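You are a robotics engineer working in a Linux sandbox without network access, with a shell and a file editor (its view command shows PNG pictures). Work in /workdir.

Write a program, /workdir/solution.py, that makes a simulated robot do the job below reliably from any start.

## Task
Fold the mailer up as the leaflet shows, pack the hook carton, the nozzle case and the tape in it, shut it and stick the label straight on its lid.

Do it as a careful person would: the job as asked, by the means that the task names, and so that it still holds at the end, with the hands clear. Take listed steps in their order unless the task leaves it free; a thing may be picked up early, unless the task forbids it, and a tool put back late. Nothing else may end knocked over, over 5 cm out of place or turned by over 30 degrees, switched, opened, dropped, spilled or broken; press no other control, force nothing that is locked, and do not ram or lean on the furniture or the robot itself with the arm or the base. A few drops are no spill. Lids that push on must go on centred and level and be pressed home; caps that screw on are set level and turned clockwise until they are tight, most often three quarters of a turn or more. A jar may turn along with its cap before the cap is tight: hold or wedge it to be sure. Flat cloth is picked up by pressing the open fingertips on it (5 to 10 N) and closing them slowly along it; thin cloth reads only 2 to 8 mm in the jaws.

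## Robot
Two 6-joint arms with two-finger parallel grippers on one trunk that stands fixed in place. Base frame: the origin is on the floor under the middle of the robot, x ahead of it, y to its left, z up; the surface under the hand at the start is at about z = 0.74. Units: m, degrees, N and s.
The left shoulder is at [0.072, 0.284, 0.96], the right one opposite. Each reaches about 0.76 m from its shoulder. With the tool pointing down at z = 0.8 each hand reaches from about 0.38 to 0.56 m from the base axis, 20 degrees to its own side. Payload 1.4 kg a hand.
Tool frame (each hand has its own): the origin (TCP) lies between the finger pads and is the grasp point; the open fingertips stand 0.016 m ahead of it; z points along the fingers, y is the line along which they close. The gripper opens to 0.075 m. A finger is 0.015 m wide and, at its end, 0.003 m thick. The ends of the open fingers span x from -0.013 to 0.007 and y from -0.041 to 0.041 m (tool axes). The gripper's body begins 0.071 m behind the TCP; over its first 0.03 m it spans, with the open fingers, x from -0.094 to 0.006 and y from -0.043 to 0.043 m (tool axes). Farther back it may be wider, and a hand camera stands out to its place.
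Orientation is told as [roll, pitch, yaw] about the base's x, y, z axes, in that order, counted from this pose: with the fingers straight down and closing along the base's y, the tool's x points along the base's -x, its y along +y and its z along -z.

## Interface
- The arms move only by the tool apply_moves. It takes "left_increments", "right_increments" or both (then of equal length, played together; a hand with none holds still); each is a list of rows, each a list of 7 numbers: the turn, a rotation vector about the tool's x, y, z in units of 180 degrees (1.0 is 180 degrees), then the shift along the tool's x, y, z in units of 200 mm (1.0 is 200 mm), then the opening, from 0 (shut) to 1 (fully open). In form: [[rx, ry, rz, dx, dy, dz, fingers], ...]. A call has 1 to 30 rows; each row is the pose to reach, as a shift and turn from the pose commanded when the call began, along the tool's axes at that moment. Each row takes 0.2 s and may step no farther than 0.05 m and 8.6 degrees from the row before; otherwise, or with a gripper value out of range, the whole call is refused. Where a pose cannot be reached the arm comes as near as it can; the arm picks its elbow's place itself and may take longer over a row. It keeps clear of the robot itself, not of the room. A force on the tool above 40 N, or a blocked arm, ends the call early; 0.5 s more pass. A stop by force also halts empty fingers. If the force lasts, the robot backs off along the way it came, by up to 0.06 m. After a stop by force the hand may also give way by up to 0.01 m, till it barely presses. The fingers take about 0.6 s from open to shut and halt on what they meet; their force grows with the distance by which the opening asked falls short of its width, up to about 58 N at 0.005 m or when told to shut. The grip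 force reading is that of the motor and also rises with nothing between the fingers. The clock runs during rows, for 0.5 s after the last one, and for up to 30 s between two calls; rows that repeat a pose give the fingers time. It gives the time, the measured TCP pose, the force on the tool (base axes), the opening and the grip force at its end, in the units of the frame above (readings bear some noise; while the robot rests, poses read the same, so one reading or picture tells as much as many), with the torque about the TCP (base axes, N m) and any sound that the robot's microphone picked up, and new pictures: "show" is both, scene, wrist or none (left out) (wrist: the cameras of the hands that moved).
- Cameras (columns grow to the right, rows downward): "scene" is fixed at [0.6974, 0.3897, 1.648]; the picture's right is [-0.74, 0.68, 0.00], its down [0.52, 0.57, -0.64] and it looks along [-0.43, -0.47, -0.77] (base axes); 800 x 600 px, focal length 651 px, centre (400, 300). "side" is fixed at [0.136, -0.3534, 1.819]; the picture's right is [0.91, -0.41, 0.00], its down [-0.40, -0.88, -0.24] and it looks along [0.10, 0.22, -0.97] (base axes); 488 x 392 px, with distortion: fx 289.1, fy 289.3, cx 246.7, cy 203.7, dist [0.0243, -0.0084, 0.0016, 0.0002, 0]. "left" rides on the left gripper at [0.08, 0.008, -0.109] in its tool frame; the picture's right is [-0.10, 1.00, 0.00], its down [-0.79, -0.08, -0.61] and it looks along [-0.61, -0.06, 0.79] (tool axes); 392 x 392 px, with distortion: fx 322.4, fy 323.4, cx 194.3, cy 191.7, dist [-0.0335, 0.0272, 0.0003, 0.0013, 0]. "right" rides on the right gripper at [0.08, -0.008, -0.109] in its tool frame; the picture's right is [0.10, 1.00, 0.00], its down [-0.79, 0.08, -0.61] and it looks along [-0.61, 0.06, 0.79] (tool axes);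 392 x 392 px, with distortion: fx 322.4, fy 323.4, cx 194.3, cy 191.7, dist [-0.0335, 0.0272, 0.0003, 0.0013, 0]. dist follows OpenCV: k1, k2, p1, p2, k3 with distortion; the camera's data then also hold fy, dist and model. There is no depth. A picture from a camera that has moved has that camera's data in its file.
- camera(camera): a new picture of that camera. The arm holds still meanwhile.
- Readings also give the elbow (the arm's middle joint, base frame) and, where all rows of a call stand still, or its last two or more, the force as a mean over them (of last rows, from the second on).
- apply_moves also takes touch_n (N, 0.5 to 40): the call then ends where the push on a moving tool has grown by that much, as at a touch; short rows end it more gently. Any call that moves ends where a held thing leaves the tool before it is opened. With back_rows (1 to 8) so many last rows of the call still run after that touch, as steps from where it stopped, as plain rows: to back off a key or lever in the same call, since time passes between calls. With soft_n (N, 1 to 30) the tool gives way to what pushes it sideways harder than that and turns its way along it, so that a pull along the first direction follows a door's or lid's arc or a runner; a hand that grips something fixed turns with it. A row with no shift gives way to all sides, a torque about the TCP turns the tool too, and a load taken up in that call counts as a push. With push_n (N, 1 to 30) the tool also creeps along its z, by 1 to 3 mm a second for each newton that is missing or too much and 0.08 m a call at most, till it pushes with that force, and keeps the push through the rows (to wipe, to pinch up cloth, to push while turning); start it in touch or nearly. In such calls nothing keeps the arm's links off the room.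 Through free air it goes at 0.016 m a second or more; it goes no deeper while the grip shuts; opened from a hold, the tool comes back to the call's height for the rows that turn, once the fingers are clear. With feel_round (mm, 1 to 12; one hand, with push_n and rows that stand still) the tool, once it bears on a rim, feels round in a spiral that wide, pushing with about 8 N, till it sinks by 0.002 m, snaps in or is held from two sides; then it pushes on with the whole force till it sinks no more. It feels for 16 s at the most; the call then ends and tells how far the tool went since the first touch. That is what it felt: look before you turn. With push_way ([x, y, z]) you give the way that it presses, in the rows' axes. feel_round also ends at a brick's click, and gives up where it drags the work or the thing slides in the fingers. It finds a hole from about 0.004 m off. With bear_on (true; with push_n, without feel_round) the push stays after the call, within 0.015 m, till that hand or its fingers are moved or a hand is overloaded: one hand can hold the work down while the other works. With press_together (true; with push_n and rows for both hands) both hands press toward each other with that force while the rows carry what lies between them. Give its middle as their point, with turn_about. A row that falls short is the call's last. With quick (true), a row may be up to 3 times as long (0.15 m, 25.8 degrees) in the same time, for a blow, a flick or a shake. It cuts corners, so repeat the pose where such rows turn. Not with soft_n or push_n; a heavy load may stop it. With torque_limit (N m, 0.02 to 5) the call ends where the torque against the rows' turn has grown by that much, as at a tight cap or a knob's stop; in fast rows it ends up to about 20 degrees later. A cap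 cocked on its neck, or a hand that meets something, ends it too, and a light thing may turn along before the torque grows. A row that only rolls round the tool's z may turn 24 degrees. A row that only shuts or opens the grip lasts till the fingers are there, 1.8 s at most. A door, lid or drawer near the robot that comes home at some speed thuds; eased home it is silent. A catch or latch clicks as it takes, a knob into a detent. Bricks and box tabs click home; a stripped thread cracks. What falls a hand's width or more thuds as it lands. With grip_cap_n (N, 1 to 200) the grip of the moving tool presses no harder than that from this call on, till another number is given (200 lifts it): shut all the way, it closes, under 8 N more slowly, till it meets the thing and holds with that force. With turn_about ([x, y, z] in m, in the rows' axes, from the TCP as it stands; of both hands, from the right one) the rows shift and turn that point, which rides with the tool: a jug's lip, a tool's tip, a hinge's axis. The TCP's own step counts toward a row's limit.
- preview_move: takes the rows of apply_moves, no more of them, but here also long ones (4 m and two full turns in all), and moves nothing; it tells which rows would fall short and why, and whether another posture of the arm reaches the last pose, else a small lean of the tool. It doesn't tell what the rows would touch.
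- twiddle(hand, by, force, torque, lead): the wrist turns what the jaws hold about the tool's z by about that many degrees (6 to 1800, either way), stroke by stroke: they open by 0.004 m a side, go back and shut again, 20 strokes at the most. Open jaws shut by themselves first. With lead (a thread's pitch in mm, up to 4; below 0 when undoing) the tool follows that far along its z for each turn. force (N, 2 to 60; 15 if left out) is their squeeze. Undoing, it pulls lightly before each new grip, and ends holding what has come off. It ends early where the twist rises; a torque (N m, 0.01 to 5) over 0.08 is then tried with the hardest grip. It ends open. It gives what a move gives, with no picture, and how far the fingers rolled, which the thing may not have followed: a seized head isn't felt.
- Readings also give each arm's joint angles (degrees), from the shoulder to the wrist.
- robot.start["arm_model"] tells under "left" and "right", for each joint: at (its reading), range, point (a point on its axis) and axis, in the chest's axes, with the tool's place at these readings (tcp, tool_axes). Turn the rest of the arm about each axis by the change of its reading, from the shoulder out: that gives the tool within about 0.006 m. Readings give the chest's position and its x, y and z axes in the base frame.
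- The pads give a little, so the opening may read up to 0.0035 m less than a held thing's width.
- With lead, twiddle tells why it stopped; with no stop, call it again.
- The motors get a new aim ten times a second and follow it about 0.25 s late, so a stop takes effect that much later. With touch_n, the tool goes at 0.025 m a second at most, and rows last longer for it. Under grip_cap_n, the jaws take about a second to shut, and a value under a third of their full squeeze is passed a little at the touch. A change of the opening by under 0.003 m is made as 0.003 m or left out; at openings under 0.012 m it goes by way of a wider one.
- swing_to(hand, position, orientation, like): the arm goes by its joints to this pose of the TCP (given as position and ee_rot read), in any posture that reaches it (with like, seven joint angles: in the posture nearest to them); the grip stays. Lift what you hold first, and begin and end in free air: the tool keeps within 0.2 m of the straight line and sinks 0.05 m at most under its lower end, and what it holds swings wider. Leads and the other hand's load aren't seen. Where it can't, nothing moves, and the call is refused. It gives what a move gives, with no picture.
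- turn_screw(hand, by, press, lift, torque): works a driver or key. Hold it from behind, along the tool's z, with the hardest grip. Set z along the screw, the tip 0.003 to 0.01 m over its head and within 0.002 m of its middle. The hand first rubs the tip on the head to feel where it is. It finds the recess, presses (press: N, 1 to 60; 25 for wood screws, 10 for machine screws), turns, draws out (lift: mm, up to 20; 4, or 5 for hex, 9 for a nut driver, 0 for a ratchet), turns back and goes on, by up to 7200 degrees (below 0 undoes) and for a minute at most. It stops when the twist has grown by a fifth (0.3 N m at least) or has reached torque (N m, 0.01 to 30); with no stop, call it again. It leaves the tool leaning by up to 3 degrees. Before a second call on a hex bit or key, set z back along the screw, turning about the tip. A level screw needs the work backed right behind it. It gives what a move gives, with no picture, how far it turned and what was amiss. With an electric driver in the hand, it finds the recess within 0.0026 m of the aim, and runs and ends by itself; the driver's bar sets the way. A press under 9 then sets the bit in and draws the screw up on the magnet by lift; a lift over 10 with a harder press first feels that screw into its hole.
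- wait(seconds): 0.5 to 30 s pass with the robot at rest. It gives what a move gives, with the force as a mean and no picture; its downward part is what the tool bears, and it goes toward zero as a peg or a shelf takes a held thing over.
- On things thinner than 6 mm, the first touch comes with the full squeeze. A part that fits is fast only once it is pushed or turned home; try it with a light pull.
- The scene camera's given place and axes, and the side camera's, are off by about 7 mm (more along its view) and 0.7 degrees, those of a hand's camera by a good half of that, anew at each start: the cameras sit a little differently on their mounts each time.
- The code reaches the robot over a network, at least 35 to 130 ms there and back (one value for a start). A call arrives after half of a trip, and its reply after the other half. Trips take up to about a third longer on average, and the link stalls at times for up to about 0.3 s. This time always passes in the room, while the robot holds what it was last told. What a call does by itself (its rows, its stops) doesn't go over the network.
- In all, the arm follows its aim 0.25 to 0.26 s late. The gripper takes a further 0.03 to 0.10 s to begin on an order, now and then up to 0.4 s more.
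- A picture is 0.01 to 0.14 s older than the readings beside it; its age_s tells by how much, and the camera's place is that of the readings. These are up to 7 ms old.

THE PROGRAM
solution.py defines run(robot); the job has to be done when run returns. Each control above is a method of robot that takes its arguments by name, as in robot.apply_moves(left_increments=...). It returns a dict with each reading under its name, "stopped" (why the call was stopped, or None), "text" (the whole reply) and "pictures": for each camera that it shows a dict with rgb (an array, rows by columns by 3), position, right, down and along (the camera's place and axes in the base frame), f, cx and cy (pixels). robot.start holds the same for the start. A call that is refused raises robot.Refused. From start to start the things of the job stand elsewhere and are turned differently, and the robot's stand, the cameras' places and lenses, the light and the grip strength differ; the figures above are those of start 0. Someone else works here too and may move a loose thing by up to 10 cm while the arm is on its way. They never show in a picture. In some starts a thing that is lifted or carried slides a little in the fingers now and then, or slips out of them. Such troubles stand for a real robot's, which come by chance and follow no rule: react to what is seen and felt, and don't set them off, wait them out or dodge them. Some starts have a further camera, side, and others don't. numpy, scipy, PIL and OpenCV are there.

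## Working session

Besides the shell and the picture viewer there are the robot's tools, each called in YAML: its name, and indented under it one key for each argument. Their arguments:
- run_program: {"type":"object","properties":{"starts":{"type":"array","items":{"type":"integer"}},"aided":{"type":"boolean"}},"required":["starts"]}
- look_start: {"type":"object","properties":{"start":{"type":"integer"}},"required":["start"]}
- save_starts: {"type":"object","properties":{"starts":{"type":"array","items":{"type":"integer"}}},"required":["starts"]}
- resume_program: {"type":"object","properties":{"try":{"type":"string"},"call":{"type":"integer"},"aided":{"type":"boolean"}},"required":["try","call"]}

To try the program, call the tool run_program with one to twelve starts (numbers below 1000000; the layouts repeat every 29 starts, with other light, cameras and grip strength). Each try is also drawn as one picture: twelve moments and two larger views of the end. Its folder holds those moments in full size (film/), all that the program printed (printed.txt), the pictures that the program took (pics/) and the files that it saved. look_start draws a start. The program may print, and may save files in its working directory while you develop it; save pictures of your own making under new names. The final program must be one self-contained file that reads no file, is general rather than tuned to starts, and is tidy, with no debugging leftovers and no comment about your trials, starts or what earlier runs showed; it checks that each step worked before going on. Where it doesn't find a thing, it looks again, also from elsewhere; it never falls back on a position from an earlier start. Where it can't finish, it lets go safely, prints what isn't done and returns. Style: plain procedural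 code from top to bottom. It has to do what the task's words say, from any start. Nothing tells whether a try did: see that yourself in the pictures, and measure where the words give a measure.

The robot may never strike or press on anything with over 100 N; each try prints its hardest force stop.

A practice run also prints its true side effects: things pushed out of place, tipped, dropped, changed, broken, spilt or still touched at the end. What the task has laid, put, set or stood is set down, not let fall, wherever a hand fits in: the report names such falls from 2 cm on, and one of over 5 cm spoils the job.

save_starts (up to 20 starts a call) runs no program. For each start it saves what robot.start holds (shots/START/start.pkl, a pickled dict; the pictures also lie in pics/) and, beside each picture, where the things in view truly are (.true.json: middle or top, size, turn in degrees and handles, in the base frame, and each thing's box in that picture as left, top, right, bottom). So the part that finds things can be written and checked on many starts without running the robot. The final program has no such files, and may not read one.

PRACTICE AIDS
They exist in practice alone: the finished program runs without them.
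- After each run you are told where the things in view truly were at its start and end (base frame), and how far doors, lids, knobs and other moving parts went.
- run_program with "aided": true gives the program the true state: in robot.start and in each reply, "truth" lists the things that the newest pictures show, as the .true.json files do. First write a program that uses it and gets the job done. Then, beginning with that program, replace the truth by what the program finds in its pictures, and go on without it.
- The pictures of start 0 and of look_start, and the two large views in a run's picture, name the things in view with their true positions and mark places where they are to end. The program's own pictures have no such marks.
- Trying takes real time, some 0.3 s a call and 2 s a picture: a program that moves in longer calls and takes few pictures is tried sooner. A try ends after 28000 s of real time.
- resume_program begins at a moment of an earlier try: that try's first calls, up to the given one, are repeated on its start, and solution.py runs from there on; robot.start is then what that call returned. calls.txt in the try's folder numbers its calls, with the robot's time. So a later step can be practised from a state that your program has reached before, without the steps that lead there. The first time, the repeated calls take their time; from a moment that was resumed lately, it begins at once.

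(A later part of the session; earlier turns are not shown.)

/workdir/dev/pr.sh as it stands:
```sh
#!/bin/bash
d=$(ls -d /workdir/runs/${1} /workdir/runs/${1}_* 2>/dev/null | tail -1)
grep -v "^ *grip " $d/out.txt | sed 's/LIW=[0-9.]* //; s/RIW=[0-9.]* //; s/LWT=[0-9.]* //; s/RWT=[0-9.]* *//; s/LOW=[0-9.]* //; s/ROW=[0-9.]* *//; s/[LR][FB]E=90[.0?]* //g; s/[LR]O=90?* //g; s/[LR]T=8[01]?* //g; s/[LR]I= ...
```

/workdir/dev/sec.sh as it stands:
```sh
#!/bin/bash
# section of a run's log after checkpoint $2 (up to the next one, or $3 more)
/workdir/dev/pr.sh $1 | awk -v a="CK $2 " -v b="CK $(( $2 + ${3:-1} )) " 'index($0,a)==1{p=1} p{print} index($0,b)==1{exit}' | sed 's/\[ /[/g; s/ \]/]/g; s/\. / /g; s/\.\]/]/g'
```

run_program:
  starts: [196,210,197,198,199,200,201,202,207,213,203,204]
  aided: true

```text
start 196: the program ran to its end; ended at 976 s after 717 calls; force stops 1, the hardest at 40 N; side effects: none; picture: runs/162_start196/film.png
truly, at the start (base frame, m): mailer middle [0.434, 0.075, 0.741], turned -85.0 degrees; hook carton middle [0.64, -0.216, 0.752], turned -39.0 degrees; mailer inside top [0.438, 0.075, 0.743], turned -85.0 degrees; nozzle case middle [0.585, -0.275, 0.752], turned -49.0 degrees; tape middle [0.53, -0.333, 0.752], turned 137.0 degrees; label middle [0.414, 0.471, 0.815], turned -95.0 degrees; label feeder middle [0.451, 0.468, 0.777], turned -95.0 degrees; mailer left inner wall middle [0.418, 0.271, 0.741], turned to 0.0 degrees (shut 90.0, open 0.0); mailer left wall top middle [0.421, 0.236, 0.741], turned to 0.0 degrees (shut 90.0, open 0.0); mailer left front ear middle [0.34, 0.181, 0.741], turned to -0.0 degrees (shut 90.0, open 0.0); mailer left outer wall middle [0.423, 0.2, 0.741], turned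 to -0.0 degrees (shut 90.0, open 0.0); mailer left back ear middle [0.509, 0.195, 0.741], turned to 0.0 degrees (shut 90.0, open 0.0)
truly, at the end (base frame, m): label middle [0.417, -0.037, 0.806], turned -107.0 degrees; mailer right wall top middle [0.395, -0.106, 0.807], turned to 82.5 degrees (shut 90.0, open 0.0); mailer right outer wall middle [0.394, -0.109, 0.774], turned to 89.6 degrees (shut 90.0, open 0.0); mailer right inner wall middle [0.396, -0.102, 0.775], turned to 96.8 degrees (shut 90.0, open 0.0); order tray middle [0.585, -0.275, 0.746], turned -43.0 degrees; mailer lid middle [0.422, -0.02, 0.804], turned to 91.4 degrees (shut 90.0, open 0.0); mailer front wall middle [0.37, -0.003, 0.774], turned to 89.3 degrees (shut 90.0, open 0.0); mailer back wall middle [0.473, -0.036, 0.774], turned to 91.1 degrees (shut 90.0, open 0.0)
truly, parts that move: mailer left inner wall turns from 90 (shut) to 0 (open) degrees: 0 at the start, 0 to 109.4 on the way, 98.1 at the end; mailer left wall top turns from 90 (shut) to 0 (open) degrees: 0 at the start, 0 to 98.8 on the way, 81.2 at the end; mailer left front ear turns from 90 (shut) to 0 (open) degrees: -0 at the start, -0 to 143.1 on the way, 89.5 at the end; mailer left outer wall turns from 90 (shut) to 0 (open) degrees: -0 at the start, -0 to 90.4 on the way, 89.6 at the end; mailer left back ear turns from 90 (shut) to 0 (open) degrees: 0 at the start, 0 to 133.5 on the way, 89.5 at the end; mailer right inner wall turns from 90 (shut) to 0 (open) degrees: 0 at the start, 0 to 110.2 on the way, 96.8 at the end; mailer front wall turns from 90 (shut) to 0 (open) degrees: 0 at the start, -0.4 to 112.4 on the way, 89.3 at the end; mailer right wall top turns from 90 (shut) to 0 (open) degrees: 0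 at the start, 0 to 98.6 on the way, 82.5 at the end
1 242; 2 357; 3 441; 4 516; 5 624; 6 673; 7 717;

start 210: the program ran to its end; ended at 898 s after 704 calls; force stops 0; side effects: none; picture: runs/162_start210/film.png
truly, at the start (base frame, m): mailer middle [0.407, -0.069, 0.741], turned -59.0 degrees; hook carton middle [0.518, -0.391, 0.752], turned 102.0 degrees; mailer inside top [0.411, -0.067, 0.743], turned -59.0 degrees; nozzle case middle [0.597, -0.38, 0.752], turned 92.0 degrees; tape middle [0.676, -0.368, 0.752], turned -82.0 degrees; label middle [0.419, 0.359, 0.815], turned -86.0 degrees; mailer left wall top middle [0.323, 0.069, 0.741], turned to 0.0 degrees (shut 90.0, open 0.0); mailer left front ear middle [0.275, -0.016, 0.741], turned to -0.0 degrees (shut 90.0, open 0.0); mailer left inner wall middle [0.304, 0.099, 0.741], turned to 0.0 degrees (shut 90.0, open 0.0); mailer left outer wall middle [0.342, 0.039, 0.741], turned to -0.0 degrees (shut 90.0, open 0.0); mailer left back ear middle [0.421, 0.073, 0.741], turned to 0.0 degrees (shut 90.0, open 0.0); mailer front wall middle [0.334, -0.114, 0.741], turned to 0.0 degrees (shut 90.0, open 0.0); mailer back wall middle [0.481, -0.024, 0.741], turned to -0.0 degrees (shut 90.0, open 0.0); mailer right front ear middle [0.394, -0.21, 0.741], turned to -0.0 degrees (shut 90.0, open 0.0); mailer left lid wing middle [0.498, 0.111, 0.741], turned to 0.0 degrees (shut 90.0, open 0.0); mailer right outer wall middle [0.473, -0.176, 0.741], turned to -0.0 degrees (shut 90.0, open 0.0)
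truly, at the end (base frame, m): label middle [0.413, -0.066, 0.806], turned -106.0 degrees; mailer right wall top middle [0.395, -0.134, 0.807], turned to 81.4 degrees (shut 90.0, open 0.0); label feeder middle [0.456, 0.362, 0.777], turned -86.0 degrees; mailer right outer wall middle [0.394, -0.138, 0.774], turned to 89.6 degrees (shut 90.0, open 0.0); mailer right inner wall middle [0.396, -0.131, 0.776], turned to 97.9 degrees (shut 90.0, open 0.0); mailer right lid wing middle [0.399, -0.127, 0.78], turned to 89.1 degrees (shut 90.0, open 0.0); order tray middle [0.597, -0.38, 0.746], turned 98.0 degrees; mailer lid middle [0.42, -0.048, 0.804], turned to 91.4 degrees (shut 90.0, open 0.0); mailer front wall middle [0.367, -0.033, 0.774], turned to 89.3 degrees (shut 90.0, open 0.0); mailer back wall middle [0.471, -0.062, 0.774], turned to 91.1 degrees (shut 90.0, open 0.0)
truly, parts that move: mailer left wall top turns from 90 (shut) to 0 (open) degrees: 0 at the start, 0 to 97.5 on the way, 80.5 at the end; mailer left front ear turns from 90 (shut) to 0 (open) degrees: -0 at the start, -0 to 140.5 on the way, 89.5 at the end; mailer left inner wall turns from 90 (shut) to 0 (open) degrees: 0 at the start, 0 to 105.2 on the way, 98.8 at the end; mailer left outer wall turns from 90 (shut) to 0 (open) degrees: -0 at the start, -0 to 92 on the way, 89.6 at the end; mailer left back ear turns from 90 (shut) to 0 (open) degrees: 0 at the start, 0 to 137.2 on the way, 89.5 at the end; mailer front wall turns from 90 (shut) to 0 (open) degrees: 0 at the start, 0 to 114.3 on the way, 89.3 at the end; mailer back wall turns from 90 (shut) to 0 (open) degrees: -0 at the start, -0.1 to 139 on the way, 91.1 at the end; mailer right front ear turns from 90 (shut) to 0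 (open) degrees: -0 at the start, -0.5 to 141.4 on the way, 89.5 at the end
1 235; 2 349; 3 431; 4 506; 5 614; 6 663; 7 704;

start 197: the program ran to its end; ended at 916 s after 650 calls; force stops 0; side effects: none; picture: runs/162_start197/film.png
truly, at the start (base frame, m): mailer middle [0.306, 0.07, 0.741], turned -89.0 degrees; hook carton middle [0.439, -0.322, 0.752], turned 88.0 degrees; mailer inside top [0.31, 0.07, 0.743], turned -89.0 degrees; nozzle case middle [0.518, -0.33, 0.752], turned 78.0 degrees; tape middle [0.598, -0.338, 0.752], turned -96.0 degrees; label middle [0.335, 0.407, 0.815], turned -71.0 degrees; mailer front wall middle [0.22, 0.068, 0.741], turned to 0.0 degrees (shut 90.0, open 0.0); mailer right front ear middle [0.223, -0.046, 0.741], turned to -0.0 degrees (shut 90.0, open 0.0); mailer right outer wall middle [0.309, -0.056, 0.741], turned to -0.0 degrees (shut 90.0, open 0.0); mailer back wall middle [0.393, 0.071, 0.741], turned to -0.0 degrees (shut 90.0, open 0.0); mailer left front ear middle [0.218, 0.182, 0.741], turned to -0.0 degrees (shut 90.0, open 0.0); mailer left outer wall middle [0.303, 0.196, 0.741], turned to -0.0 degrees (shut 90.0, open 0.0); mailer right wall top middle [0.309, -0.092, 0.741], turned to 0.0 degrees (shut 90.0, open 0.0); mailer right back ear middle [0.393, -0.042, 0.741], turned to 0.0 degrees (shut 90.0, open 0.0); mailer left back ear middle [0.389, 0.185, 0.741], turned to 0.0 degrees (shut 90.0, open 0.0); mailer right inner wall middle [0.31, -0.127, 0.741], turned to 0.0 degrees (shut 90.0, open 0.0)
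truly, at the end (base frame, m): label middle [0.415, -0.039, 0.806], turned -106.0 degrees; order tray middle [0.518, -0.33, 0.746], turned 84.0 degrees; mailer right wall top middle [0.393, -0.107, 0.806], turned to 90.8 degrees (shut 90.0, open 0.0); label feeder middle [0.371, 0.419, 0.777], turned -71.0 degrees; mailer right outer wall middle [0.392, -0.11, 0.774], turned to 89.6 degrees (shut 90.0, open 0.0); mailer right inner wall middle [0.394, -0.104, 0.774], turned to 88.6 degrees (shut 90.0, open 0.0); mailer lid middle [0.419, -0.021, 0.804], turned to 91.4 degrees (shut 90.0, open 0.0); mailer front wall middle [0.367, -0.005, 0.774], turned to 89.3 degrees (shut 90.0, open 0.0)
truly, parts that move: mailer front wall turns from 90 (shut) to 0 (open) degrees: 0 at the start, -0.4 to 113.2 on the way, 89.3 at the end; mailer right front ear turns from 90 (shut) to 0 (open) degrees: -0 at the start, -0 to 140.1 on the way, 89.5 at the end; mailer right outer wall turns from 90 (shut) to 0 (open) degrees: -0 at the start, -0 to 90.8 on the way, 89.6 at the end; mailer back wall turns from 90 (shut) to 0 (open) degrees: -0 at the start, -0.1 to 138.8 on the way, 91.1 at the end; mailer left front ear turns from 90 (shut) to 0 (open) degrees: -0 at the start, -0 to 142.6 on the way, 89.5 at the end; mailer left outer wall turns from 90 (shut) to 0 (open) degrees: -0 at the start, -0 to 92.6 on the way, 89.6 at the end; mailer right wall top turns from 90 (shut) to 0 (open) degrees: 0 at the start, -0.1 to 99 on the way, 90.8 at the end; mailer right back ear turns from 90 (shut) to 0 (open) degrees: 0 at the start, -12.3 to 134.3 on the way, 89.5 at the end
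1 181; 2 293; 3 374; 4 449; 5 558; 6 607; 7 650;

start 198: the program ran to its end; ended at 1014 s after 733 calls; force stops 0; side effects: none; picture: runs/162_start198/film.png
truly, at the start (base frame, m): mailer middle [0.354, -0.053, 0.741], turned -110.0 degrees; hook carton middle [0.34, -0.386, 0.752], turned 97.0 degrees; mailer inside top [0.358, -0.055, 0.743], turned -110.0 degrees; nozzle case middle [0.42, -0.382, 0.752], turned 87.0 degrees; tape middle [0.5, -0.378, 0.752], turned -87.0 degrees; label middle [0.428, 0.386, 0.815], turned -114.0 degrees; mailer left front ear middle [0.312, 0.082, 0.741], turned to -0.0 degrees (shut 90.0, open 0.0); mailer front wall middle [0.273, -0.024, 0.741], turned to 0.0 degrees (shut 90.0, open 0.0); mailer left outer wall middle [0.396, 0.065, 0.741], turned to -0.0 degrees (shut 90.0, open 0.0); mailer left wall top middle [0.409, 0.099, 0.741], turned to 0.0 degrees (shut 90.0, open 0.0); mailer right front ear middle [0.235, -0.132, 0.741], turned to -0.0 degrees (shut 90.0, open 0.0); mailer left inner wall middle [0.42, 0.132, 0.741], turned to 0.0 degrees (shut 90.0, open 0.0); mailer left back ear middle [0.472, 0.025, 0.741], turned to 0.0 degrees (shut 90.0, open 0.0); mailer back wall middle [0.436, -0.083, 0.741], turned to -0.0 degrees (shut 90.0, open 0.0); mailer right outer wall middle [0.311, -0.172, 0.741], turned to -0.0 degrees (shut 90.0, open 0.0); mailer right wall top middle [0.299, -0.206, 0.741], turned to 0.0 degrees (shut 90.0, open 0.0)
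truly, at the end (base frame, m): label middle [0.422, -0.059, 0.806], turned -105.0 degrees; order tray middle [0.42, -0.382, 0.746], turned 93.0 degrees; mailer right wall top middle [0.405, -0.13, 0.807], turned to 81.2 degrees (shut 90.0, open 0.0); mailer right outer wall middle [0.404, -0.133, 0.774], turned to 89.6 degrees (shut 90.0, open 0.0); mailer right inner wall middle [0.406, -0.126, 0.776], turned to 98.1 degrees (shut 90.0, open 0.0); mailer lid middle [0.428, -0.042, 0.804], turned to 91.4 degrees (shut 90.0, open 0.0); mailer front wall middle [0.375, -0.029, 0.774], turned to 89.3 degrees (shut 90.0, open 0.0); mailer back wall middle [0.479, -0.056, 0.774], turned to 91.1 degrees (shut 90.0, open 0.0)
truly, parts that move: mailer left front ear turns from 90 (shut) to 0 (open) degrees: -0 at the start, -0 to 142.3 on the way, 89.5 at the end; mailer front wall turns from 90 (shut) to 0 (open) degrees: 0 at the start, -0.2 to 112.4 on the way, 89.3 at the end; mailer left outer wall turns from 90 (shut) to 0 (open) degrees: -0 at the start, -0 to 92.4 on the way, 89.6 at the end; mailer left wall top turns from 90 (shut) to 0 (open) degrees: 0 at the start, 0 to 99.3 on the way, 81.6 at the end; mailer right front ear turns from 90 (shut) to 0 (open) degrees: -0 at the start, -0 to 140.2 on the way, 89.5 at the end; mailer left inner wall turns from 90 (shut) to 0 (open) degrees: 0 at the start, 0 to 107.8 on the way, 97.7 at the end; mailer left back ear turns from 90 (shut) to 0 (open) degrees: 0 at the start, -0.7 to 133 on the way, 89.5 at the end; mailer back wall turns from 90 (shut) to 0 (open) degrees: -0 at the start, -0 to 139.2 on the way, 91.1 at the end
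1 261; 2 376; 3 458; 4 533; 5 641; 6 690; 7 733;

start 199: the program ran to its end; ended at 456 s after 351 calls; force stops 1, the hardest at 44 N; side effects: order box left front ear is still touched; order box left back ear is still touched; order box right inner is still touched; picture: runs/162_start199/film.png
truly, at the start (base frame, m): mailer middle [0.3, -0.016, 0.741], turned -96.0 degrees; hook carton middle [0.365, -0.471, 0.752], turned -153.0 degrees; mailer inside top [0.304, -0.016, 0.743], turned -96.0 degrees; nozzle case middle [0.334, -0.398, 0.752], turned -163.0 degrees; tape middle [0.302, -0.324, 0.752], turned 23.0 degrees; label middle [0.37, 0.38, 0.815], turned -97.0 degrees; mailer front wall middle [0.214, -0.006, 0.741], turned to 0.0 degrees (shut 90.0, open 0.0); mailer left front ear middle [0.228, 0.107, 0.741], turned to -0.0 degrees (shut 90.0, open 0.0); mailer left outer wall middle [0.314, 0.11, 0.741], turned to -0.0 degrees (shut 90.0, open 0.0); mailer left wall top middle [0.318, 0.145, 0.741], turned to 0.0 degrees (shut 90.0, open 0.0); mailer right inner wall middle [0.278, -0.211, 0.741], turned to 0.0 degrees (shut 90.0, open 0.0); mailer back wall middle [0.386, -0.025, 0.741], turned to -0.0 degrees (shut 90.0, open 0.0); mailer left back ear middle [0.397, 0.088, 0.741], turned to 0.0 degrees (shut 90.0, open 0.0); mailer right wall top middle [0.282, -0.176, 0.741], turned to 0.0 degrees (shut 90.0, open 0.0); mailer right front ear middle [0.202, -0.119, 0.741], turned to -0.0 degrees (shut 90.0, open 0.0); mailer left inner wall middle [0.321, 0.18, 0.741], turned to 0.0 degrees (shut 90.0, open 0.0)
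truly, at the end (base frame, m): mailer middle [0.407, -0.055, 0.741], turned -86.0 degrees; hook carton middle [0.365, -0.471, 0.752], turned -153.0 degrees; mailer inside top [0.411, -0.054, 0.743], turned -86.0 degrees; nozzle case middle [0.334, -0.398, 0.752], turned -163.0 degrees; tape middle [0.302, -0.324, 0.752], turned 23.0 degrees; label middle [0.37, 0.38, 0.815], turned -97.0 degrees; mailer right front ear middle [0.382, -0.147, 0.773], turned to 89.4 degrees (shut 90.0, open 0.0); mailer right outer wall middle [0.413, -0.148, 0.774], turned to 89.3 degrees (shut 90.0, open 0.0); mailer right inner wall middle [0.412, -0.134, 0.78], turned to 113.3 degrees (shut 90.0, open 0.0); mailer left outer wall middle [0.399, 0.063, 0.762], turned to 39.8 degrees (shut 90.0, open 0.0); mailer left front ear middle [0.37, 0.033, 0.773], turned to 89.1 degrees (shut 90.0, open 0.0); mailer left back ear middle [0.43, 0.037, 0.772], turned to 89.3 degrees (shut 90.0, open 0.0); mailer right wall top middle [0.413, -0.146, 0.809], turned to 50.1 degrees (shut 90.0, open 0.0); mailer right back ear middle [0.442, -0.143, 0.772], turned to 89.5 degrees (shut 90.0, open 0.0); mailer left wall top middle [0.398, 0.091, 0.786], turned to 4.4 degrees (shut 90.0, open 0.0); mailer front wall middle [0.352, -0.058, 0.774], turned to 87.9 degrees (shut 90.0, open 0.0)
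truly, parts that move: mailer front wall turns from 90 (shut) to 0 (open) degrees: 0 at the start, -0.4 to 113.6 on the way, 87.9 at the end; mailer left front ear turns from 90 (shut) to 0 (open) degrees: -0 at the start, -0 to 141.3 on the way, 89.1 at the end; mailer left outer wall turns from 90 (shut) to 0 (open) degrees: -0 at the start, -0 to 93.4 on the way, 39.8 at the end; mailer left wall top turns from 90 (shut) to 0 (open) degrees: 0 at the start, 0 to 16.3 on the way, 4.4 at the end; mailer right inner wall turns from 90 (shut) to 0 (open) degrees: 0 at the start, -0.1 to 123.6 on the way, 113.3 at the end; mailer back wall turns from 90 (shut) to 0 (open) degrees: -0 at the start, -0.1 to 141 on the way, 92 at the end; mailer left back ear turns from 90 (shut) to 0 (open) degrees: 0 at the start, -1.1 to 135.3 on the way, 89.3 at the end; mailer right wall top turns from 90 (shut) to 0 (open) degrees: 0 at the start, -0.2 to 60.3 on the way, 50.1 at the end
1 179; 2 291; FAILED the right side wall does not lock

start 200: the program ran to its end; ended at 982 s after 708 calls; force stops 0; side effects: none; picture: runs/162_start200/film.png
truly, at the start (base frame, m): mailer middle [0.412, 0.009, 0.741], turned -106.0 degrees; hook carton middle [0.422, -0.289, 0.752], turned 48.0 degrees; mailer inside top [0.416, 0.008, 0.743], turned -106.0 degrees; nozzle case middle [0.477, -0.347, 0.752], turned 38.0 degrees; tape middle [0.533, -0.404, 0.752], turned -136.0 degrees; label middle [0.461, 0.378, 0.815], turned -75.0 degrees; mailer right inner wall middle [0.358, -0.18, 0.741], turned to 0.0 degrees (shut 90.0, open 0.0); mailer front wall middle [0.329, 0.033, 0.741], turned to 0.0 degrees (shut 90.0, open 0.0); mailer right wall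 top middle [0.368, -0.146, 0.741], turned to 0.0 degrees (shut 90.0, open 0.0); mailer left front ear middle [0.361, 0.142, 0.741], turned to -0.0 degrees (shut 90.0, open 0.0); mailer right outer wall middle [0.378, -0.112, 0.741], turned to -0.0 degrees (shut 90.0, open 0.0); mailer right front ear middle [0.299, -0.077, 0.741], turned to -0.0 degrees (shut 90.0, open 0.0); mailer left outer wall middle [0.446, 0.131, 0.741], turned to -0.0 degrees (shut 90.0, open 0.0); mailer right back ear middle [0.463, -0.123, 0.741], turned to 0.0 degrees (shut 90.0, open 0.0); mailer left wall top middle [0.456, 0.165, 0.741], turned to 0.0 degrees (shut 90.0, open 0.0); mailer left inner wall middle [0.465, 0.199, 0.741], turned to 0.0 degrees (shut 90.0, open 0.0)
truly, at the end (base frame, m): label middle [0.412, -0.034, 0.806], turned -103.0 degrees; order tray middle [0.477, -0.347, 0.746], turned 44.0 degrees; mailer right wall top middle [0.392, -0.103, 0.807], turned to 81.9 degrees (shut 90.0, open 0.0); mailer right outer wall middle [0.391, -0.107, 0.774], turned to 89.6 degrees (shut 90.0, open 0.0); mailer right inner wall middle [0.393, -0.1, 0.776], turned to 97.4 degrees (shut 90.0, open 0.0); mailer lid middle [0.415, -0.016, 0.804], turned to 91.4 degrees (shut 90.0, open 0.0); mailer front wall middle [0.363, -0.002, 0.774], turned to 89.3 degrees (shut 90.0, open 0.0); mailer back wall middle [0.467, -0.03, 0.774], turned to 91.1 degrees (shut 90.0, open 0.0)
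truly, parts that move: mailer right inner wall turns from 90 (shut) to 0 (open) degrees: 0 at the start, -0.1 to 109.8 on the way, 97.4 at the end; mailer front wall turns from 90 (shut) to 0 (open) degrees: 0 at the start, -0.2 to 114.9 on the way, 89.3 at the end; mailer right wall top turns from 90 (shut) to 0 (open) degrees: 0 at the start, 0 to 99 on the way, 81.9 at the end; mailer left front ear turns from 90 (shut) to 0 (open) degrees: -0 at the start, -0 to 139.7 on the way, 89.5 at the end; mailer right outer wall turns from 90 (shut) to 0 (open) degrees: -0 at the start, -0.2 to 92.5 on the way, 89.6 at the end; mailer right front ear turns from 90 (shut) to 0 (open) degrees: -0 at the start, -0 to 139.5 on the way, 89.5 at the end; mailer left outer wall turns from 90 (shut) to 0 (open) degrees: -0 at the start, -0 to 92.7 on the way, 89.6 at the end; mailer right back ear turns from 90 (shut) to 0 (open) degrees: 0 at the start, -11.7 to 135 on the way, 89.5 at the end
1 235; 2 348; 3 430; 4 505; 5 613; 6 663; 7 708;

start 201: the program ran to its end; ended at 1005 s after 727 calls; force stops 0; side effects: none; picture: runs/162_start201/film.png
truly, at the start (base frame, m): mailer middle [0.309, -0.046, 0.741], turned -94.0 degrees; hook carton middle [0.555, -0.405, 0.752], turned -151.0 degrees; mailer inside top [0.313, -0.046, 0.743], turned -94.0 degrees; nozzle case middle [0.522, -0.332, 0.752], turned -161.0 degrees; tape middle [0.488, -0.259, 0.752], turned 25.0 degrees; label middle [0.332, 0.389, 0.815], turned -97.0 degrees; mailer left front ear middle [0.231, 0.073, 0.741], turned to -0.0 degrees (shut 90.0, open 0.0); mailer left outer wall middle [0.316, 0.08, 0.741], turned to -0.0 degrees (shut 90.0, open 0.0); mailer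 front wall middle [0.223, -0.041, 0.741], turned to 0.0 degrees (shut 90.0, open 0.0); mailer left wall top middle [0.319, 0.116, 0.741], turned to 0.0 degrees (shut 90.0, open 0.0); mailer left back ear middle [0.401, 0.062, 0.741], turned to 0.0 degrees (shut 90.0, open 0.0); mailer left inner wall middle [0.321, 0.151, 0.741], turned to 0.0 degrees (shut 90.0, open 0.0); mailer back wall middle [0.395, -0.051, 0.741], turned to -0.0 degrees (shut 90.0, open 0.0); mailer right front ear middle [0.217, -0.154, 0.741], turned to -0.0 degrees (shut 90.0, open 0.0); mailer right outer wall middle [0.301, -0.172, 0.741], turned to -0.0 degrees (shut 90.0, open 0.0); mailer left lid wing middle [0.486, 0.049, 0.741], turned to 0.0 degrees (shut 90.0, open 0.0)
truly, at the end (base frame, m): label middle [0.41, -0.036, 0.806], turned -105.0 degrees; order tray middle [0.522, -0.332, 0.746], turned -155.0 degrees; mailer right wall top middle [0.392, -0.105, 0.807], turned to 79.7 degrees (shut 90.0, open 0.0); mailer right outer wall middle [0.391, -0.109, 0.774], turned to 89.7 degrees (shut 90.0, open 0.0); mailer right inner wall middle [0.393, -0.102, 0.776], turned to 99.5 degrees (shut 90.0, open 0.0); mailer lid middle [0.416, -0.018, 0.804], turned to 91.4 degrees (shut 90.0, open 0.0); label feeder middle [0.37, 0.385, 0.777], turned -97.0 degrees; mailer front wall middle [0.363, -0.004, 0.774], turned to 89.3 degrees (shut 90.0, open 0.0)
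truly, parts that move: mailer left front ear turns from 90 (shut) to 0 (open) degrees: -0 at the start, -0 to 141.3 on the way, 89.5 at the end; mailer left outer wall turns from 90 (shut) to 0 (open) degrees: -0 at the start, -0 to 92 on the way, 89.6 at the end; mailer front wall turns from 90 (shut) to 0 (open) degrees: 0 at the start, -0.4 to 111.9 on the way, 89.3 at the end; mailer left wall top turns from 90 (shut) to 0 (open) degrees: 0 at the start, 0 to 98.9 on the way, 81.4 at the end; mailer left back ear turns from 90 (shut) to 0 (open) degrees: 0 at the start, 0 to 135.9 on the way, 89.5 at the end; mailer left inner wall turns from 90 (shut) to 0 (open) degrees: 0 at the start, 0 to 108.3 on the way, 97.9 at the end; mailer back wall turns from 90 (shut) to 0 (open) degrees: -0 at the start, -0 to 138.7 on the way, 91.1 at the end; mailer right front ear turns from 90 (shut) to 0 (open) degrees: -0 at the start, -0 to 139.9 on the way, 89.5 at the end
1 246; 2 361; 3 450; 4 525; 5 633; 6 683; 7 727;

start 202: the program ran to its end; ended at 451 s after 335 calls; force stops 0; side effects: order box front is still touched; picture: runs/162_start202/film.png
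truly, at the start (base frame, m): mailer middle [0.33, 0.002, 0.741], turned -86.0 degrees; hook carton middle [0.574, -0.285, 0.752], turned -83.0 degrees; mailer inside top [0.334, 0.002, 0.743], turned -86.0 degrees; nozzle case middle [0.494, -0.289, 0.752], turned -93.0 degrees; tape middle [0.414, -0.293, 0.752], turned 93.0 degrees; label middle [0.349, 0.374, 0.815], turned -88.0 degrees; mailer left outer wall middle [0.321, 0.127, 0.741], turned to -0.0 degrees (shut 90.0, open 0.0); mailer left wall top middle [0.319, 0.163, 0.741], turned to 0.0 degrees (shut 90.0, open 0.0); mailer left front ear middle [0.237, 0.109, 0.741], turned to -0.0 degrees (shut 90.0, open 0.0); mailer left back ear middle [0.407, 0.121, 0.741], turned to 0.0 degrees (shut 90.0, open 0.0); mailer left inner wall middle [0.316, 0.198, 0.741], turned to 0.0 degrees (shut 90.0, open 0.0); mailer front wall middle [0.244, -0.004, 0.741], turned to 0.0 degrees (shut 90.0, open 0.0); mailer back wall middle [0.416, 0.007, 0.741], turned to -0.0 degrees (shut 90.0, open 0.0); mailer left lid wing middle [0.494, 0.119, 0.741], turned to 0.0 degrees (shut 90.0, open 0.0); mailer lid middle [0.501, 0.013, 0.741], turned to -0.0 degrees (shut 90.0, open 0.0); mailer right outer wall middle [0.338, -0.124, 0.741], turned to -0.0 degrees (shut 90.0, open 0.0)
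truly, at the end (base frame, m): mailer middle [0.405, -0.053, 0.742], turned -90.0 degrees; hook carton middle [0.574, -0.285, 0.752], turned -83.0 degrees; mailer inside top [0.409, -0.053, 0.743], turned -90.0 degrees; nozzle case middle [0.494, -0.289, 0.752], turned -93.0 degrees; tape middle [0.414, -0.293, 0.752], turned 93.0 degrees; label middle [0.349, 0.374, 0.815], turned -88.0 degrees; mailer right front ear middle [0.37, -0.147, 0.776], turned to 80.0 degrees (shut 90.0, open 0.0); mailer front wall middle [0.346, -0.053, 0.773], turned to 81.3 degrees (shut 90.0, open 0.0); mailer right outer wall middle [0.406, -0.17, 0.764], turned to 42.5 degrees (shut 90.0, open 0.0); mailer right wall top middle [0.406, -0.196, 0.788], turned to 5.7 degrees (shut 90.0, open 0.0); mailer right back ear middle [0.452, -0.148, 0.78], turned to 77.6 degrees (shut 90.0, open 0.0); mailer right inner wall middle [0.406, -0.219, 0.815], turned to 1.3 degrees (shut 90.0, open 0.0); mailer left front ear middle [0.369, 0.041, 0.776], turned to 81.1 degrees (shut 90.0, open 0.0); mailer left wall top middle [0.404, 0.109, 0.742], turned to -0.1 degrees (shut 90.0, open 0.0); mailer back wall middle [0.474, -0.052, 0.771], turned to 63.8 degrees (shut 90.0, open 0.0); mailer left inner wall middle [0.404, 0.144, 0.742], turned to 0.1 degrees (shut 90.0, open 0.0)
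truly, parts that move: mailer left outer wall turns from 90 (shut) to 0 (open) degrees: -0 at the start, -0 to 0.7 on the way, 0 at the end; mailer left wall top turns from 90 (shut) to 0 (open) degrees: 0 at the start, -0.2 to 1.2 on the way, -0.1 at the end; mailer left front ear turns from 90 (shut) to 0 (open) degrees: -0 at the start, -0 to 140.2 on the way, 81.1 at the end; mailer left back ear turns from 90 (shut) to 0 (open) degrees: 0 at the start, -1.1 to 140.5 on the way, 80.6 at the end; mailer left inner wall turns from 90 (shut) to 0 (open) degrees: 0 at the start, 0 to 0.1 on the way, 0.1 at the end; mailer front wall turns from 90 (shut) to 0 (open) degrees: 0 at the start, -0.4 to 112.9 on the way, 81.3 at the end; mailer back wall turns from 90 (shut) to 0 (open) degrees: -0 at the start, -0 to 139.6 on the way, 63.8 at the end; mailer left lid wing turns from 90 (shut) to 0 (open) degrees: 0 at the start, 0 to 0 on the way, 0 at the end
1 195; FAILED the left side wall does not come up

start 207: the program ran to its end; ended at 902 s after 672 calls; force stops 0; side effects: none; picture: runs/162_start207/film.png
truly, at the start (base frame, m): mailer middle [0.266, -0.078, 0.741], turned -96.0 degrees; hook carton middle [0.383, -0.309, 0.752], turned -15.0 degrees; mailer inside top [0.27, -0.079, 0.743], turned -96.0 degrees; nozzle case middle [0.358, -0.385, 0.752], turned -25.0 degrees; tape middle [0.332, -0.46, 0.752], turned 161.0 degrees; label middle [0.286, 0.362, 0.815], turned -79.0 degrees; mailer left outer wall middle [0.279, 0.047, 0.741], turned to -0.0 degrees (shut 90.0, open 0.0); mailer left wall top middle [0.282, 0.083, 0.741], turned to 0.0 degrees (shut 90.0, open 0.0); mailer left back ear middle [0.362, 0.027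, 0.741], turned to 0.0 degrees (shut 90.0, open 0.0); mailer left front ear middle [0.193, 0.043, 0.741], turned to -0.0 degrees (shut 90.0, open 0.0); mailer back wall middle [0.352, -0.087, 0.741], turned to -0.0 degrees (shut 90.0, open 0.0); mailer left inner wall middle [0.286, 0.118, 0.741], turned to 0.0 degrees (shut 90.0, open 0.0); mailer front wall middle [0.18, -0.07, 0.741], turned to 0.0 degrees (shut 90.0, open 0.0); order tray middle [0.358, -0.385, 0.746], turned -19.0 degrees; mailer right inner wall middle [0.247, -0.274, 0.741], turned to 0.0 degrees (shut 90.0, open 0.0); mailer right wall top middle [0.25, -0.239, 0.741], turned to 0.0 degrees (shut 90.0, open 0.0)
truly, at the end (base frame, m): label middle [0.286, 0.362, 0.815], turned -79.0 degrees; mailer right wall top middle [0.397, -0.107, 0.807], turned to 82.2 degrees (shut 90.0, open 0.0); mailer lid middle [0.425, -0.021, 0.804], turned to 91.3 degrees (shut 90.0, open 0.0); mailer left wall top middle [0.453, 0.065, 0.807], turned to 80.1 degrees (shut 90.0, open 0.0); mailer right lid wing middle [0.401, -0.1, 0.78], turned to 89.1 degrees (shut 90.0, open 0.0); mailer front wall middle [0.373, -0.004, 0.774], turned to 89.3 degrees (shut 90.0, open 0.0); mailer tuck flap middle [0.376, -0.005, 0.773], turned to 88.3 degrees (shut 90.0, open 0.0); mailer right inner wall middle [0.398, -0.103, 0.775], turned to 97.2 degrees (shut 90.0, open 0.0); mailer right outer wall middle [0.396, -0.11, 0.774], turned to 89.6 degrees (shut 90.0, open 0.0); mailer left lid wing middle [0.452, 0.057, 0.78], turned to 89.1 degrees (shut 90.0, open 0.0); mailer left inner wall middle [0.451, 0.061, 0.776], turned to 99.2 degrees (shut 90.0, open 0.0); mailer left outer wall middle [0.454, 0.068, 0.774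], turned to 89.7 degrees (shut 90.0, open 0.0); mailer back wall middle [0.476, -0.037, 0.774], turned to 91.1 degrees (shut 90.0, open 0.0); mailer leaflet middle [0.708, -0.114, 0.873], turned -109.0 degrees; order tray middle [0.358, -0.385, 0.746], turned -19.0 degrees; label feeder middle [0.323, 0.369, 0.777], turned -79.0 degrees
truly, parts that move: mailer left outer wall turns from 90 (shut) to 0 (open) degrees: -0 at the start, -0 to 90.9 on the way, 89.7 at the end; mailer left wall top turns from 90 (shut) to 0 (open) degrees: 0 at the start, 0 to 99 on the way, 80.1 at the end; mailer left back ear turns from 90 (shut) to 0 (open) degrees: 0 at the start, -0.1 to 137.8 on the way, 89.5 at the end; mailer left front ear turns from 90 (shut) to 0 (open) degrees: -0 at the start, -0 to 140.3 on the way, 89.5 at the end; mailer back wall turns from 90 (shut) to 0 (open) degrees: -0 at the start, -0 to 139.6 on the way, 91.1 at the end; mailer left inner wall turns from 90 (shut) to 0 (open) degrees: 0 at the start, 0 to 111.2 on the way, 99.2 at the end; mailer front wall turns from 90 (shut) to 0 (open) degrees: 0 at the start, -0.6 to 112.4 on the way, 89.3 at the end; mailer right inner wall turns from 90 (shut) to 0 (open) degrees: 0 at the start, -0.1 to 110 on the way, 97.2 at the end
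1 188; 2 303; 3 388; 4 463; 5 570; 6 618; FAILED the label is not caught

start 213: the program ran to its end; ended at 926 s after 726 calls; force stops 0; side effects: none; picture: runs/162_start213/film.png
truly, at the start (base frame, m): mailer middle [0.43, -0.177, 0.741], turned -101.0 degrees; hook carton middle [0.544, -0.429, 0.752], turned 69.0 degrees; mailer inside top [0.433, -0.178, 0.743], turned -101.0 degrees; nozzle case middle [0.616, -0.463, 0.752], turned 59.0 degrees; tape middle [0.688, -0.497, 0.752], turned -115.0 degrees; label middle [0.461, 0.259, 0.815], turned -101.0 degrees; mailer left front ear middle [0.369, -0.049, 0.741], turned to -0.0 degrees (shut 90.0, open 0.0); mailer right inner wall middle [0.391, -0.37, 0.741], turned to 0.0 degrees (shut 90.0, open 0.0); mailer right front ear middle [0.324, -0.272, 0.741], turned to -0.0 degrees (shut 90.0, open 0.0); mailer right wall top middle [0.398, -0.336, 0.741], turned to 0.0 degrees (shut 90.0, open 0.0); mailer right outer wall middle [0.405, -0.301, 0.741], turned to -0.0 degrees (shut 90.0, open 0.0); mailer front wall middle [0.345, -0.16, 0.741], turned to 0.0 degrees (shut 90.0, open 0.0); mailer left outer wall middle [0.455, -0.054, 0.741], turned to -0.0 degrees (shut 90.0, open 0.0); mailer left wall top middle [0.462, -0.019, 0.741], turned to 0.0 degrees (shut 90.0, open 0.0); mailer left inner wall middle [0.469, 0.016, 0.741], turned to 0.0 degrees (shut 90.0, open 0.0); mailer right back ear middle [0.49, -0.306, 0.741], turned to 0.0 degrees (shut 90.0, open 0.0)
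truly, at the end (base frame, m): label middle [0.414, -0.096, 0.806], turned -104.0 degrees; mailer right wall top middle [0.398, -0.164, 0.807], turned to 79.5 degrees (shut 90.0, open 0.0); mailer right outer wall middle [0.397, -0.167, 0.774], turned to 89.7 degrees (shut 90.0, open 0.0); mailer right inner wall middle [0.399, -0.16, 0.776], turned to 99.8 degrees (shut 90.0, open 0.0); mailer right lid wing middle [0.401, -0.157, 0.78], turned to 89.1 degrees (shut 90.0, open 0.0); label feeder middle [0.499, 0.253, 0.777], turned -101.0 degrees; mailer lid middle [0.42, -0.077, 0.804], turned to 91.4 degrees (shut 90.0, open 0.0); mailer front wall middle [0.367, -0.063, 0.774], turned to 89.3 degrees (shut 90.0, open 0.0); mailer back wall middle [0.472, -0.09, 0.774], turned to 91.1 degrees (shut 90.0, open 0.0); order tray middle [0.616, -0.463, 0.746], turned 65.0 degrees; mailer left wall top middle [0.442, 0.011, 0.807], turned to 81.3 degrees (shut 90.0, open 0.0)
truly, parts that move: mailer left front ear turns from 90 (shut) to 0 (open) degrees: -0 at the start, -0 to 140.5 on the way, 89.5 at the end; mailer right inner wall turns from 90 (shut) to 0 (open) degrees: 0 at the start, -0.1 to 107.3 on the way, 99.8 at the end; mailer right front ear turns from 90 (shut) to 0 (open) degrees: -0 at the start, -0 to 142.4 on the way, 89.5 at the end; mailer right wall top turns from 90 (shut) to 0 (open) degrees: 0 at the start, -0.1 to 99 on the way, 79.5 at the end; mailer right outer wall turns from 90 (shut) to 0 (open) degrees: -0 at the start, -0 to 90.5 on the way, 89.7 at the end; mailer front wall turns from 90 (shut) to 0 (open) degrees: 0 at the start, 0 to 113.6 on the way, 89.3 at the end; mailer left outer wall turns from 90 (shut) to 0 (open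) degrees: -0 at the start, -0 to 92.6 on the way, 89.6 at the end; mailer left wall top turns from 90 (shut) to 0 (open) degrees: 0 at the start, -0.2 to 99.2 on the way, 81.3 at the end
1 255; 2 370; 3 452; 4 527; 5 637; 6 685; 7 726;

start 203: the program ran to its end; ended at 990 s after 712 calls; force stops 0; side effects: none; picture: runs/162_start203/film.png
truly, at the start (base frame, m): mailer middle [0.306, -0.111, 0.741], turned -69.0 degrees; hook carton middle [0.335, -0.547, 0.752], turned 154.0 degrees; mailer inside top [0.31, -0.11, 0.743], turned -69.0 degrees; nozzle case middle [0.375, -0.477, 0.752], turned 144.0 degrees; tape middle [0.415, -0.407, 0.752], turned -30.0 degrees; label middle [0.34, 0.284, 0.815], turned -98.0 degrees; mailer left outer wall middle [0.26, 0.006, 0.741], turned to -0.0 degrees (shut 90.0, open 0.0); mailer left wall top middle [0.247, 0.04, 0.741], turned to 0.0 degrees (shut 90.0, open 0.0); mailer left back ear middle [0.344, 0.026, 0.741], turned to 0.0 degrees (shut 90.0, open 0.0); mailer left front ear middle [0.185, -0.036, 0.741], turned to -0.0 degrees (shut 90.0, open 0.0); mailer left inner wall middle [0.234, 0.073, 0.741], turned to 0.0 degrees (shut 90.0, open 0.0); mailer right front ear middle [0.268, -0.248, 0.741], turned to -0.0 degrees (shut 90.0, open 0.0); mailer right inner wall middle [0.377, -0.295, 0.741], turned to 0.0 degrees (shut 90.0, open 0.0); mailer right wall top middle [0.365, -0.262, 0.741], turned to 0.0 degrees (shut 90.0, open 0.0); mailer back wall middle [0.387, -0.08, 0.741], turned to -0.0 degrees (shut 90.0, open 0.0); mailer right outer wall middle [0.352, -0.229, 0.741], turned to -0.0 degrees (shut 90.0, open 0.0)
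truly, at the end (base frame, m): label middle [0.419, -0.098, 0.806], turned -106.0 degrees; order tray middle [0.375, -0.477, 0.746], turned 150.0 degrees; mailer right wall top middle [0.398, -0.167, 0.806], turned to 92.2 degrees (shut 90.0, open 0.0); mailer right outer wall middle [0.397, -0.17, 0.774], turned to 89.6 degrees (shut 90.0, open 0.0); mailer right lid wing middle [0.401, -0.16, 0.78], turned to 89.1 degrees (shut 90.0, open 0.0); mailer right inner wall middle [0.399, -0.163, 0.774], turned to 87.1 degrees (shut 90.0, open 0.0); mailer lid middle [0.424, -0.08, 0.804], turned to 91.5 degrees (shut 90.0, open 0.0); mailer front wall middle [0.371, -0.065, 0.774], turned to 89.3 degrees (shut 90.0, open 0.0); mailer back wall middle [0.475, -0.095, 0.774], turned to 91.1 degrees (shut 90.0, open 0.0); mailer left wall top middle [0.449, 0.006, 0.807], turned to 81.4 degrees (shut 90.0, open 0.0)
truly, parts that move: mailer left outer wall turns from 90 (shut) to 0 (open) degrees: -0 at the start, -0 to 93.2 on the way, 89.6 at the end; mailer left wall top turns from 90 (shut) to 0 (open) degrees: 0 at the start, 0 to 99.1 on the way, 81.4 at the end; mailer left back ear turns from 90 (shut) to 0 (open) degrees: 0 at the start, 0 to 139.3 on the way, 89.5 at the end; mailer left front ear turns from 90 (shut) to 0 (open) degrees: -0 at the start, -0 to 142.9 on the way, 89.5 at the end; mailer left inner wall turns from 90 (shut) to 0 (open) degrees: 0 at the start, 0 to 110.9 on the way, 97.9 at the end; mailer right front ear turns from 90 (shut) to 0 (open) degrees: -0 at the start, -0 to 142.2 on the way, 89.5 at the end; mailer right inner wall turns from 90 (shut) to 0 (open) degrees: 0 at the start, -0.1 to 109.6 on the way, 87.1 at the end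; mailer right wall top turns from 90 (shut) to 0 (open) degrees: 0 at the start, 0 to 98.6 on the way, 92.2 at the end
1 241; 2 353; 3 436; 4 511; 5 619; 6 669; 7 712;

start 204: the program ran to its end; ended at 987 s after 717 calls; force stops 0; side effects: none; picture: runs/162_start204/film.png
truly, at the start (base frame, m): mailer middle [0.438, -0.13, 0.741], turned -101.0 degrees; hook carton middle [0.455, -0.489, 0.752], turned 142.0 degrees; mailer inside top [0.441, -0.13, 0.743], turned -101.0 degrees; nozzle case middle [0.508, -0.429, 0.752], turned 132.0 degrees; tape middle [0.562, -0.37, 0.752], turned -42.0 degrees; label middle [0.423, 0.315, 0.815], turned -117.0 degrees; label feeder middle [0.456, 0.298, 0.777], turned -117.0 degrees; mailer right inner wall middle [0.399, -0.323, 0.741], turned to 0.0 degrees (shut 90.0, open 0.0); mailer right wall top middle [0.406, -0.288, 0.741], turned to 0.0 degrees (shut 90.0, open 0.0); mailer left inner wall middle [0.476, 0.064, 0.741], turned to 0.0 degrees (shut 90.0, open 0.0); mailer right front ear middle [0.332, -0.224, 0.741], turned to -0.0 degrees (shut 90.0, open 0.0); order tray middle [0.508, -0.429, 0.746], turned 138.0 degrees; mailer right outer wall middle [0.413, -0.253, 0.741], turned to -0.0 degrees (shut 90.0, open 0.0); mailer left wall top middle [0.469, 0.029, 0.741], turned to 0.0 degrees (shut 90.0, open 0.0); mailer left front ear middle [0.377, -0.001, 0.741], turned to -0.0 degrees (shut 90.0, open 0.0)
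truly, at the end (base frame, m): label middle [0.409, -0.095, 0.806], turned -105.0 degrees; label feeder middle [0.457, 0.299, 0.777], turned -117.0 degrees; order tray middle [0.508, -0.429, 0.746], turned 138.0 degrees; mailer right wall top middle [0.392, -0.164, 0.807], turned to 81.3 degrees (shut 90.0, open 0.0)
truly, parts that move: mailer right inner wall turns from 90 (shut) to 0 (open) degrees: 0 at the start, -0.2 to 106.6 on the way, 97.9 at the end; mailer right wall top turns from 90 (shut) to 0 (open) degrees: 0 at the start, -0.2 to 99.1 on the way, 81.3 at the end; mailer left inner wall turns from 90 (shut) to 0 (open) degrees: 0 at the start, 0 to 109 on the way, 97.5 at the end; mailer right front ear turns from 90 (shut) to 0 (open) degrees: -0 at the start, -0 to 140.8 on the way, 89.5 at the end; mailer right outer wall turns from 90 (shut) to 0 (open) degrees: -0 at the start, -0 to 92 on the way, 89.6 at the end; mailer left wall top turns from 90 (shut) to 0 (open) degrees: 0 at the start, 0 to 99.1 on the way, 81.8 at the end; mailer left front ear turns from 90 (shut) to 0 (open) degrees: -0 at the start, -0 to 136.4 on the way, 89.5 at the end; mailer right back ear turns from 90 (shut) to 0 (open) degrees: 0 at the start, -13.5 to 134.7 on the way, 89.5 at the end
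1 233; 2 349; 3 433; 4 514; 5 623; 6 672; 7 717;
```

```bash
cd /workdir; dev/sec.sh 162_start199 2; echo -----; dev/sec.sh 162_start202 1 | tail -32; echo -----; dev/sec.sh 162_start207 6
```

```text
CK 2 call 291 t 386.6 wall 685
lock_sides:2 c297 t390 (394 -72 0) moved -2 0 0 err [-1.4 -0.5 -0.3] tilt 0.3 sh 0.99 front=87/87
pinch_ears:18 c307 t400 (394 -72 1) moved -1 0 0 err [-1.2 -0.8 0.2] tilt 0.2 sh 0.97 back=77/78 LBE=78/78
pinch_ears:29 c315 t406 (394 -72 0) moved 0 -0 -0 err [-1 -0.3 -0.2] tilt 0.2 sh 0.98 back=91/92 LFE=91/90 LBE=92/90
lean l tip [3.6 93 5.1] lag [25.1 -13.7 18.9] rot [-2.6 -6.5 1] F [-2.4 1.9 16.7] op 2.1 
lock_sides:5 c325 t414 (395 -72 0) moved 1 0 -0 err [-0.3 -0.1 -0.2] tilt 0.2 sh 0.96 front=89/88 RO=38
astride r tip [-7.5 -77.8 60.2] lag [2.5 -0.8 2.2] rot [-0.4 -0.7 -0.1] F [-1.6 -1.6 3.9] op 69.6 
squeezed r tip [-4.6 -90.4 24.7] lag [3.4 -0.4 0.7] rot [0.2 -0.9 -0.5] F [2.9 2.3 -0.1] op 8.0 
squeezed r tip [-2.6 -91.5 22.3] lag [-2.6 -1.5 4.3] rot [-0.6 0.4 -0] F [-11 -3.1 20.7] op 8.4 
squeezed r tip [-4.8 -88.9 25.1] lag [7.2 1.1 3.1] rot [0.3 -1.7 -0.2] F [3.4 0.2 1] op 8.0 
squeezed r tip [-2.6 -91.8 23] lag [-2.6 -1.8 1] rot [-0.6 0.5 0.6] F [-6.2 -2.4 7.3] op 8.4 
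squeezed r tip [-3.9 -89.6 24.8] lag [4.1 0.4 2.8] rot [0 -0.9 0.4] F [3.2 -0.1 0.7] op 8.0 
STOP stopped in row 5 (right hand): the force on the tool passed its limit 
SHORT stopped in row 5 (right hand): the force on the tool passed its limit at 44 N (the readings are from after the stop); the commanded po
FAILED the right side wall does not lock
-----
CK 1 call 195 t 254.3 wall 341
lean l tip [-78 67 36.9] lag [26.6 -22.1 11] rot [-5 -5.9 -0.8] F [-1.3 0.1 19.6] op 2.4 
prepare_side:2 c208 t264 (378 65 1) moved -12 5 1 err [-0.6 0.1 -0.6] tilt 0.4 sh 0.97 front=83/83
prepare_side:7 c220 t285 (378 65 1) moved -1 -0 0 err [-1.1 0.1 -0.5] tilt 0.4 sh 0.98 back=63/62 RBE=77
prepare_side:7 c232 t303 (378 65 1) moved 0 0 -0 err [-1.1 0.1 -0.6] tilt 0.2 sh 0.98 back=63/62 RFE=78/80
prepare_side:14 c247 t324 (377 65 1) moved -0 -0 -0 err [-1.2 -0.1 -0.6] tilt 0.2 sh 0.98 RO=42/43 RT=7/6
STOP stopped in row 8 (right hand): the arm was blocked; the commanded pose
SHORT stopped in row 8 (right hand): the arm was blocked; the commanded pose is now the measured one []
prepare_sides:7 c259 t340 (395 -50 1) moved 5 -0 1 err [-1.5 -0.2 -0.6] tilt 0.7 sh 0.95 RO=39/43 RT=13/6
lean r tip [-64.7 -66.6 41.5] lag [22.4 13.3 9.5] rot [3.2 -4.4 0.7] F [-3.5 -0.7 23.7] op 2.4 
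prepare_side:2 c271 t353 (396 -50 1) moved 1 -0 0 err [-1.9 -0.6 -0.4] tilt 0.6 sh 0.95 front=81/81 RT=9/6
prepare_side:7 c283 t374 (396 -50 1) moved -0 0 0 err [-2 -0.6 -0.7] tilt 0.6 sh 0.96 back=64/64 LBE=80
prepare_side:7 c295 t393 (396 -50 1) moved 0 -0 -0 err [-2.4 -0.8 -0.5] tilt 0.5 sh 0.96 back=64/64 LFE=80/81
prepare_side:14 c309 t413 (397 -50 1) moved 0 0 0 err [-2.2 -0.6 -0.4] tilt 0.4 sh 0.96 LO=1 LT=-2/-0
prepare_side:14 c322 t432 (397 -50 1) moved 0 0 0 err [-2.1 -0.4 -0.4] tilt 0.5 sh 0.97 LO=1 LT=-2/-0
prepare_side:14 c335 t451 (397 -50 1) moved 0 0 0 err [-2.3 -0.6 -0.4] tilt 0.5 sh 0.97 LO=1 LT=-2/-0
FAILED the left side wall does not come up
-----
CK 6 call 618 t 814.5 wall 1483
search label 0.75
label 0.48 share 0.78 level 73.4 [-1.8 -0.4 2.2] 55 45
 spot error [-1.8 -0.3] -1
STOP out of reach
SHORT out of reach ["left hand out of reach, approached as far as the arm can: row 4 (row 4: the arm would meet the robot's body; short by 0
STOP out of reach
SHORT out of reach ["left hand out of reach, approached as far as the arm can: row 1 (row 1: the arm would meet the robot's body; short by 0
STOP out of reach
SHORT out of reach ["left hand out of reach, approached as far as the arm can: row 1 (row 1: the arm would meet the robot's body; short by 0
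shut ([0.286, 0.362, 0.815], -79.0, 0, [0.814, 0.816])
off ([0.286, 0.362, 0.815], -79.0, 0, [0.814, 0.816])
label error [0.1 -25.9 1.2] share 0.27 [0.7 -1.5 -0.3 0.1 -0 -0.3]
 ([0.286, 0.362, 0.815], -79.0, 0, [0.814, 0.816])
search label 0.82
label 0.48 share 0.75 level 73.6 [-1.6 -1.4 2.3] 55 45
 spot error [-1.5 -1.3] -0
STOP out of reach
SHORT out of reach ["left hand out of reach, approached as far as the arm can: row 4 (row 4: the arm would meet the robot's body; short by 0
STOP out of reach
SHORT out of reach ["left hand out of reach, approached as far as the arm can: row 1 (row 1: the arm would meet the robot's body; short by 0
STOP out of reach
SHORT out of reach ["left hand out of reach, approached as far as the arm can: row 1 (row 1: the arm would meet the robot's body; short by 0
shut ([0.286, 0.362, 0.815], -79.0, 0, [0.814, 0.816])
off ([0.286, 0.362, 0.815], -79.0, 0, [0.814, 0.816])
label error [0.1 -25.9 1.2] share 0.27 [0.7 -1.4 -0.2 0.1 -0 -0.2]
 ([0.286, 0.362, 0.815], -79.0, 0, [0.814, 0.816])
search label 0.82
label 0.48 share 0.74 level 73.4 [-1.7 -1 2.3] 55 45
 spot error [-1.6 -0.9] -0
STOP out of reach
SHORT out of reach ["left hand out of reach, approached as far as the arm can: row 4 (row 4: the arm would meet the robot's body; short by 0
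STOP out of reach
SHORT out of reach ["left hand out of reach, approached as far as the arm can: row 1 (row 1: the arm would meet the robot's body; short by 0
STOP out of reach
SHORT out of reach ["left hand out of reach, approached as far as the arm can: row 1 (row 1: the arm would meet the robot's body; short by 0
shut ([0.286, 0.362, 0.815], -79.0, 0, [0.814, 0.816])
off ([0.286, 0.362, 0.815], -79.0, 0, [0.814, 0.816])
label error [0.1 -25.9 1.2] share 0.27 [1.1 -1.7 -0.4 0.1 0 -0.4]
 ([0.286, 0.362, 0.815], -79.0, 0, [0.814, 0.816])
FAILED the label is not caught
```

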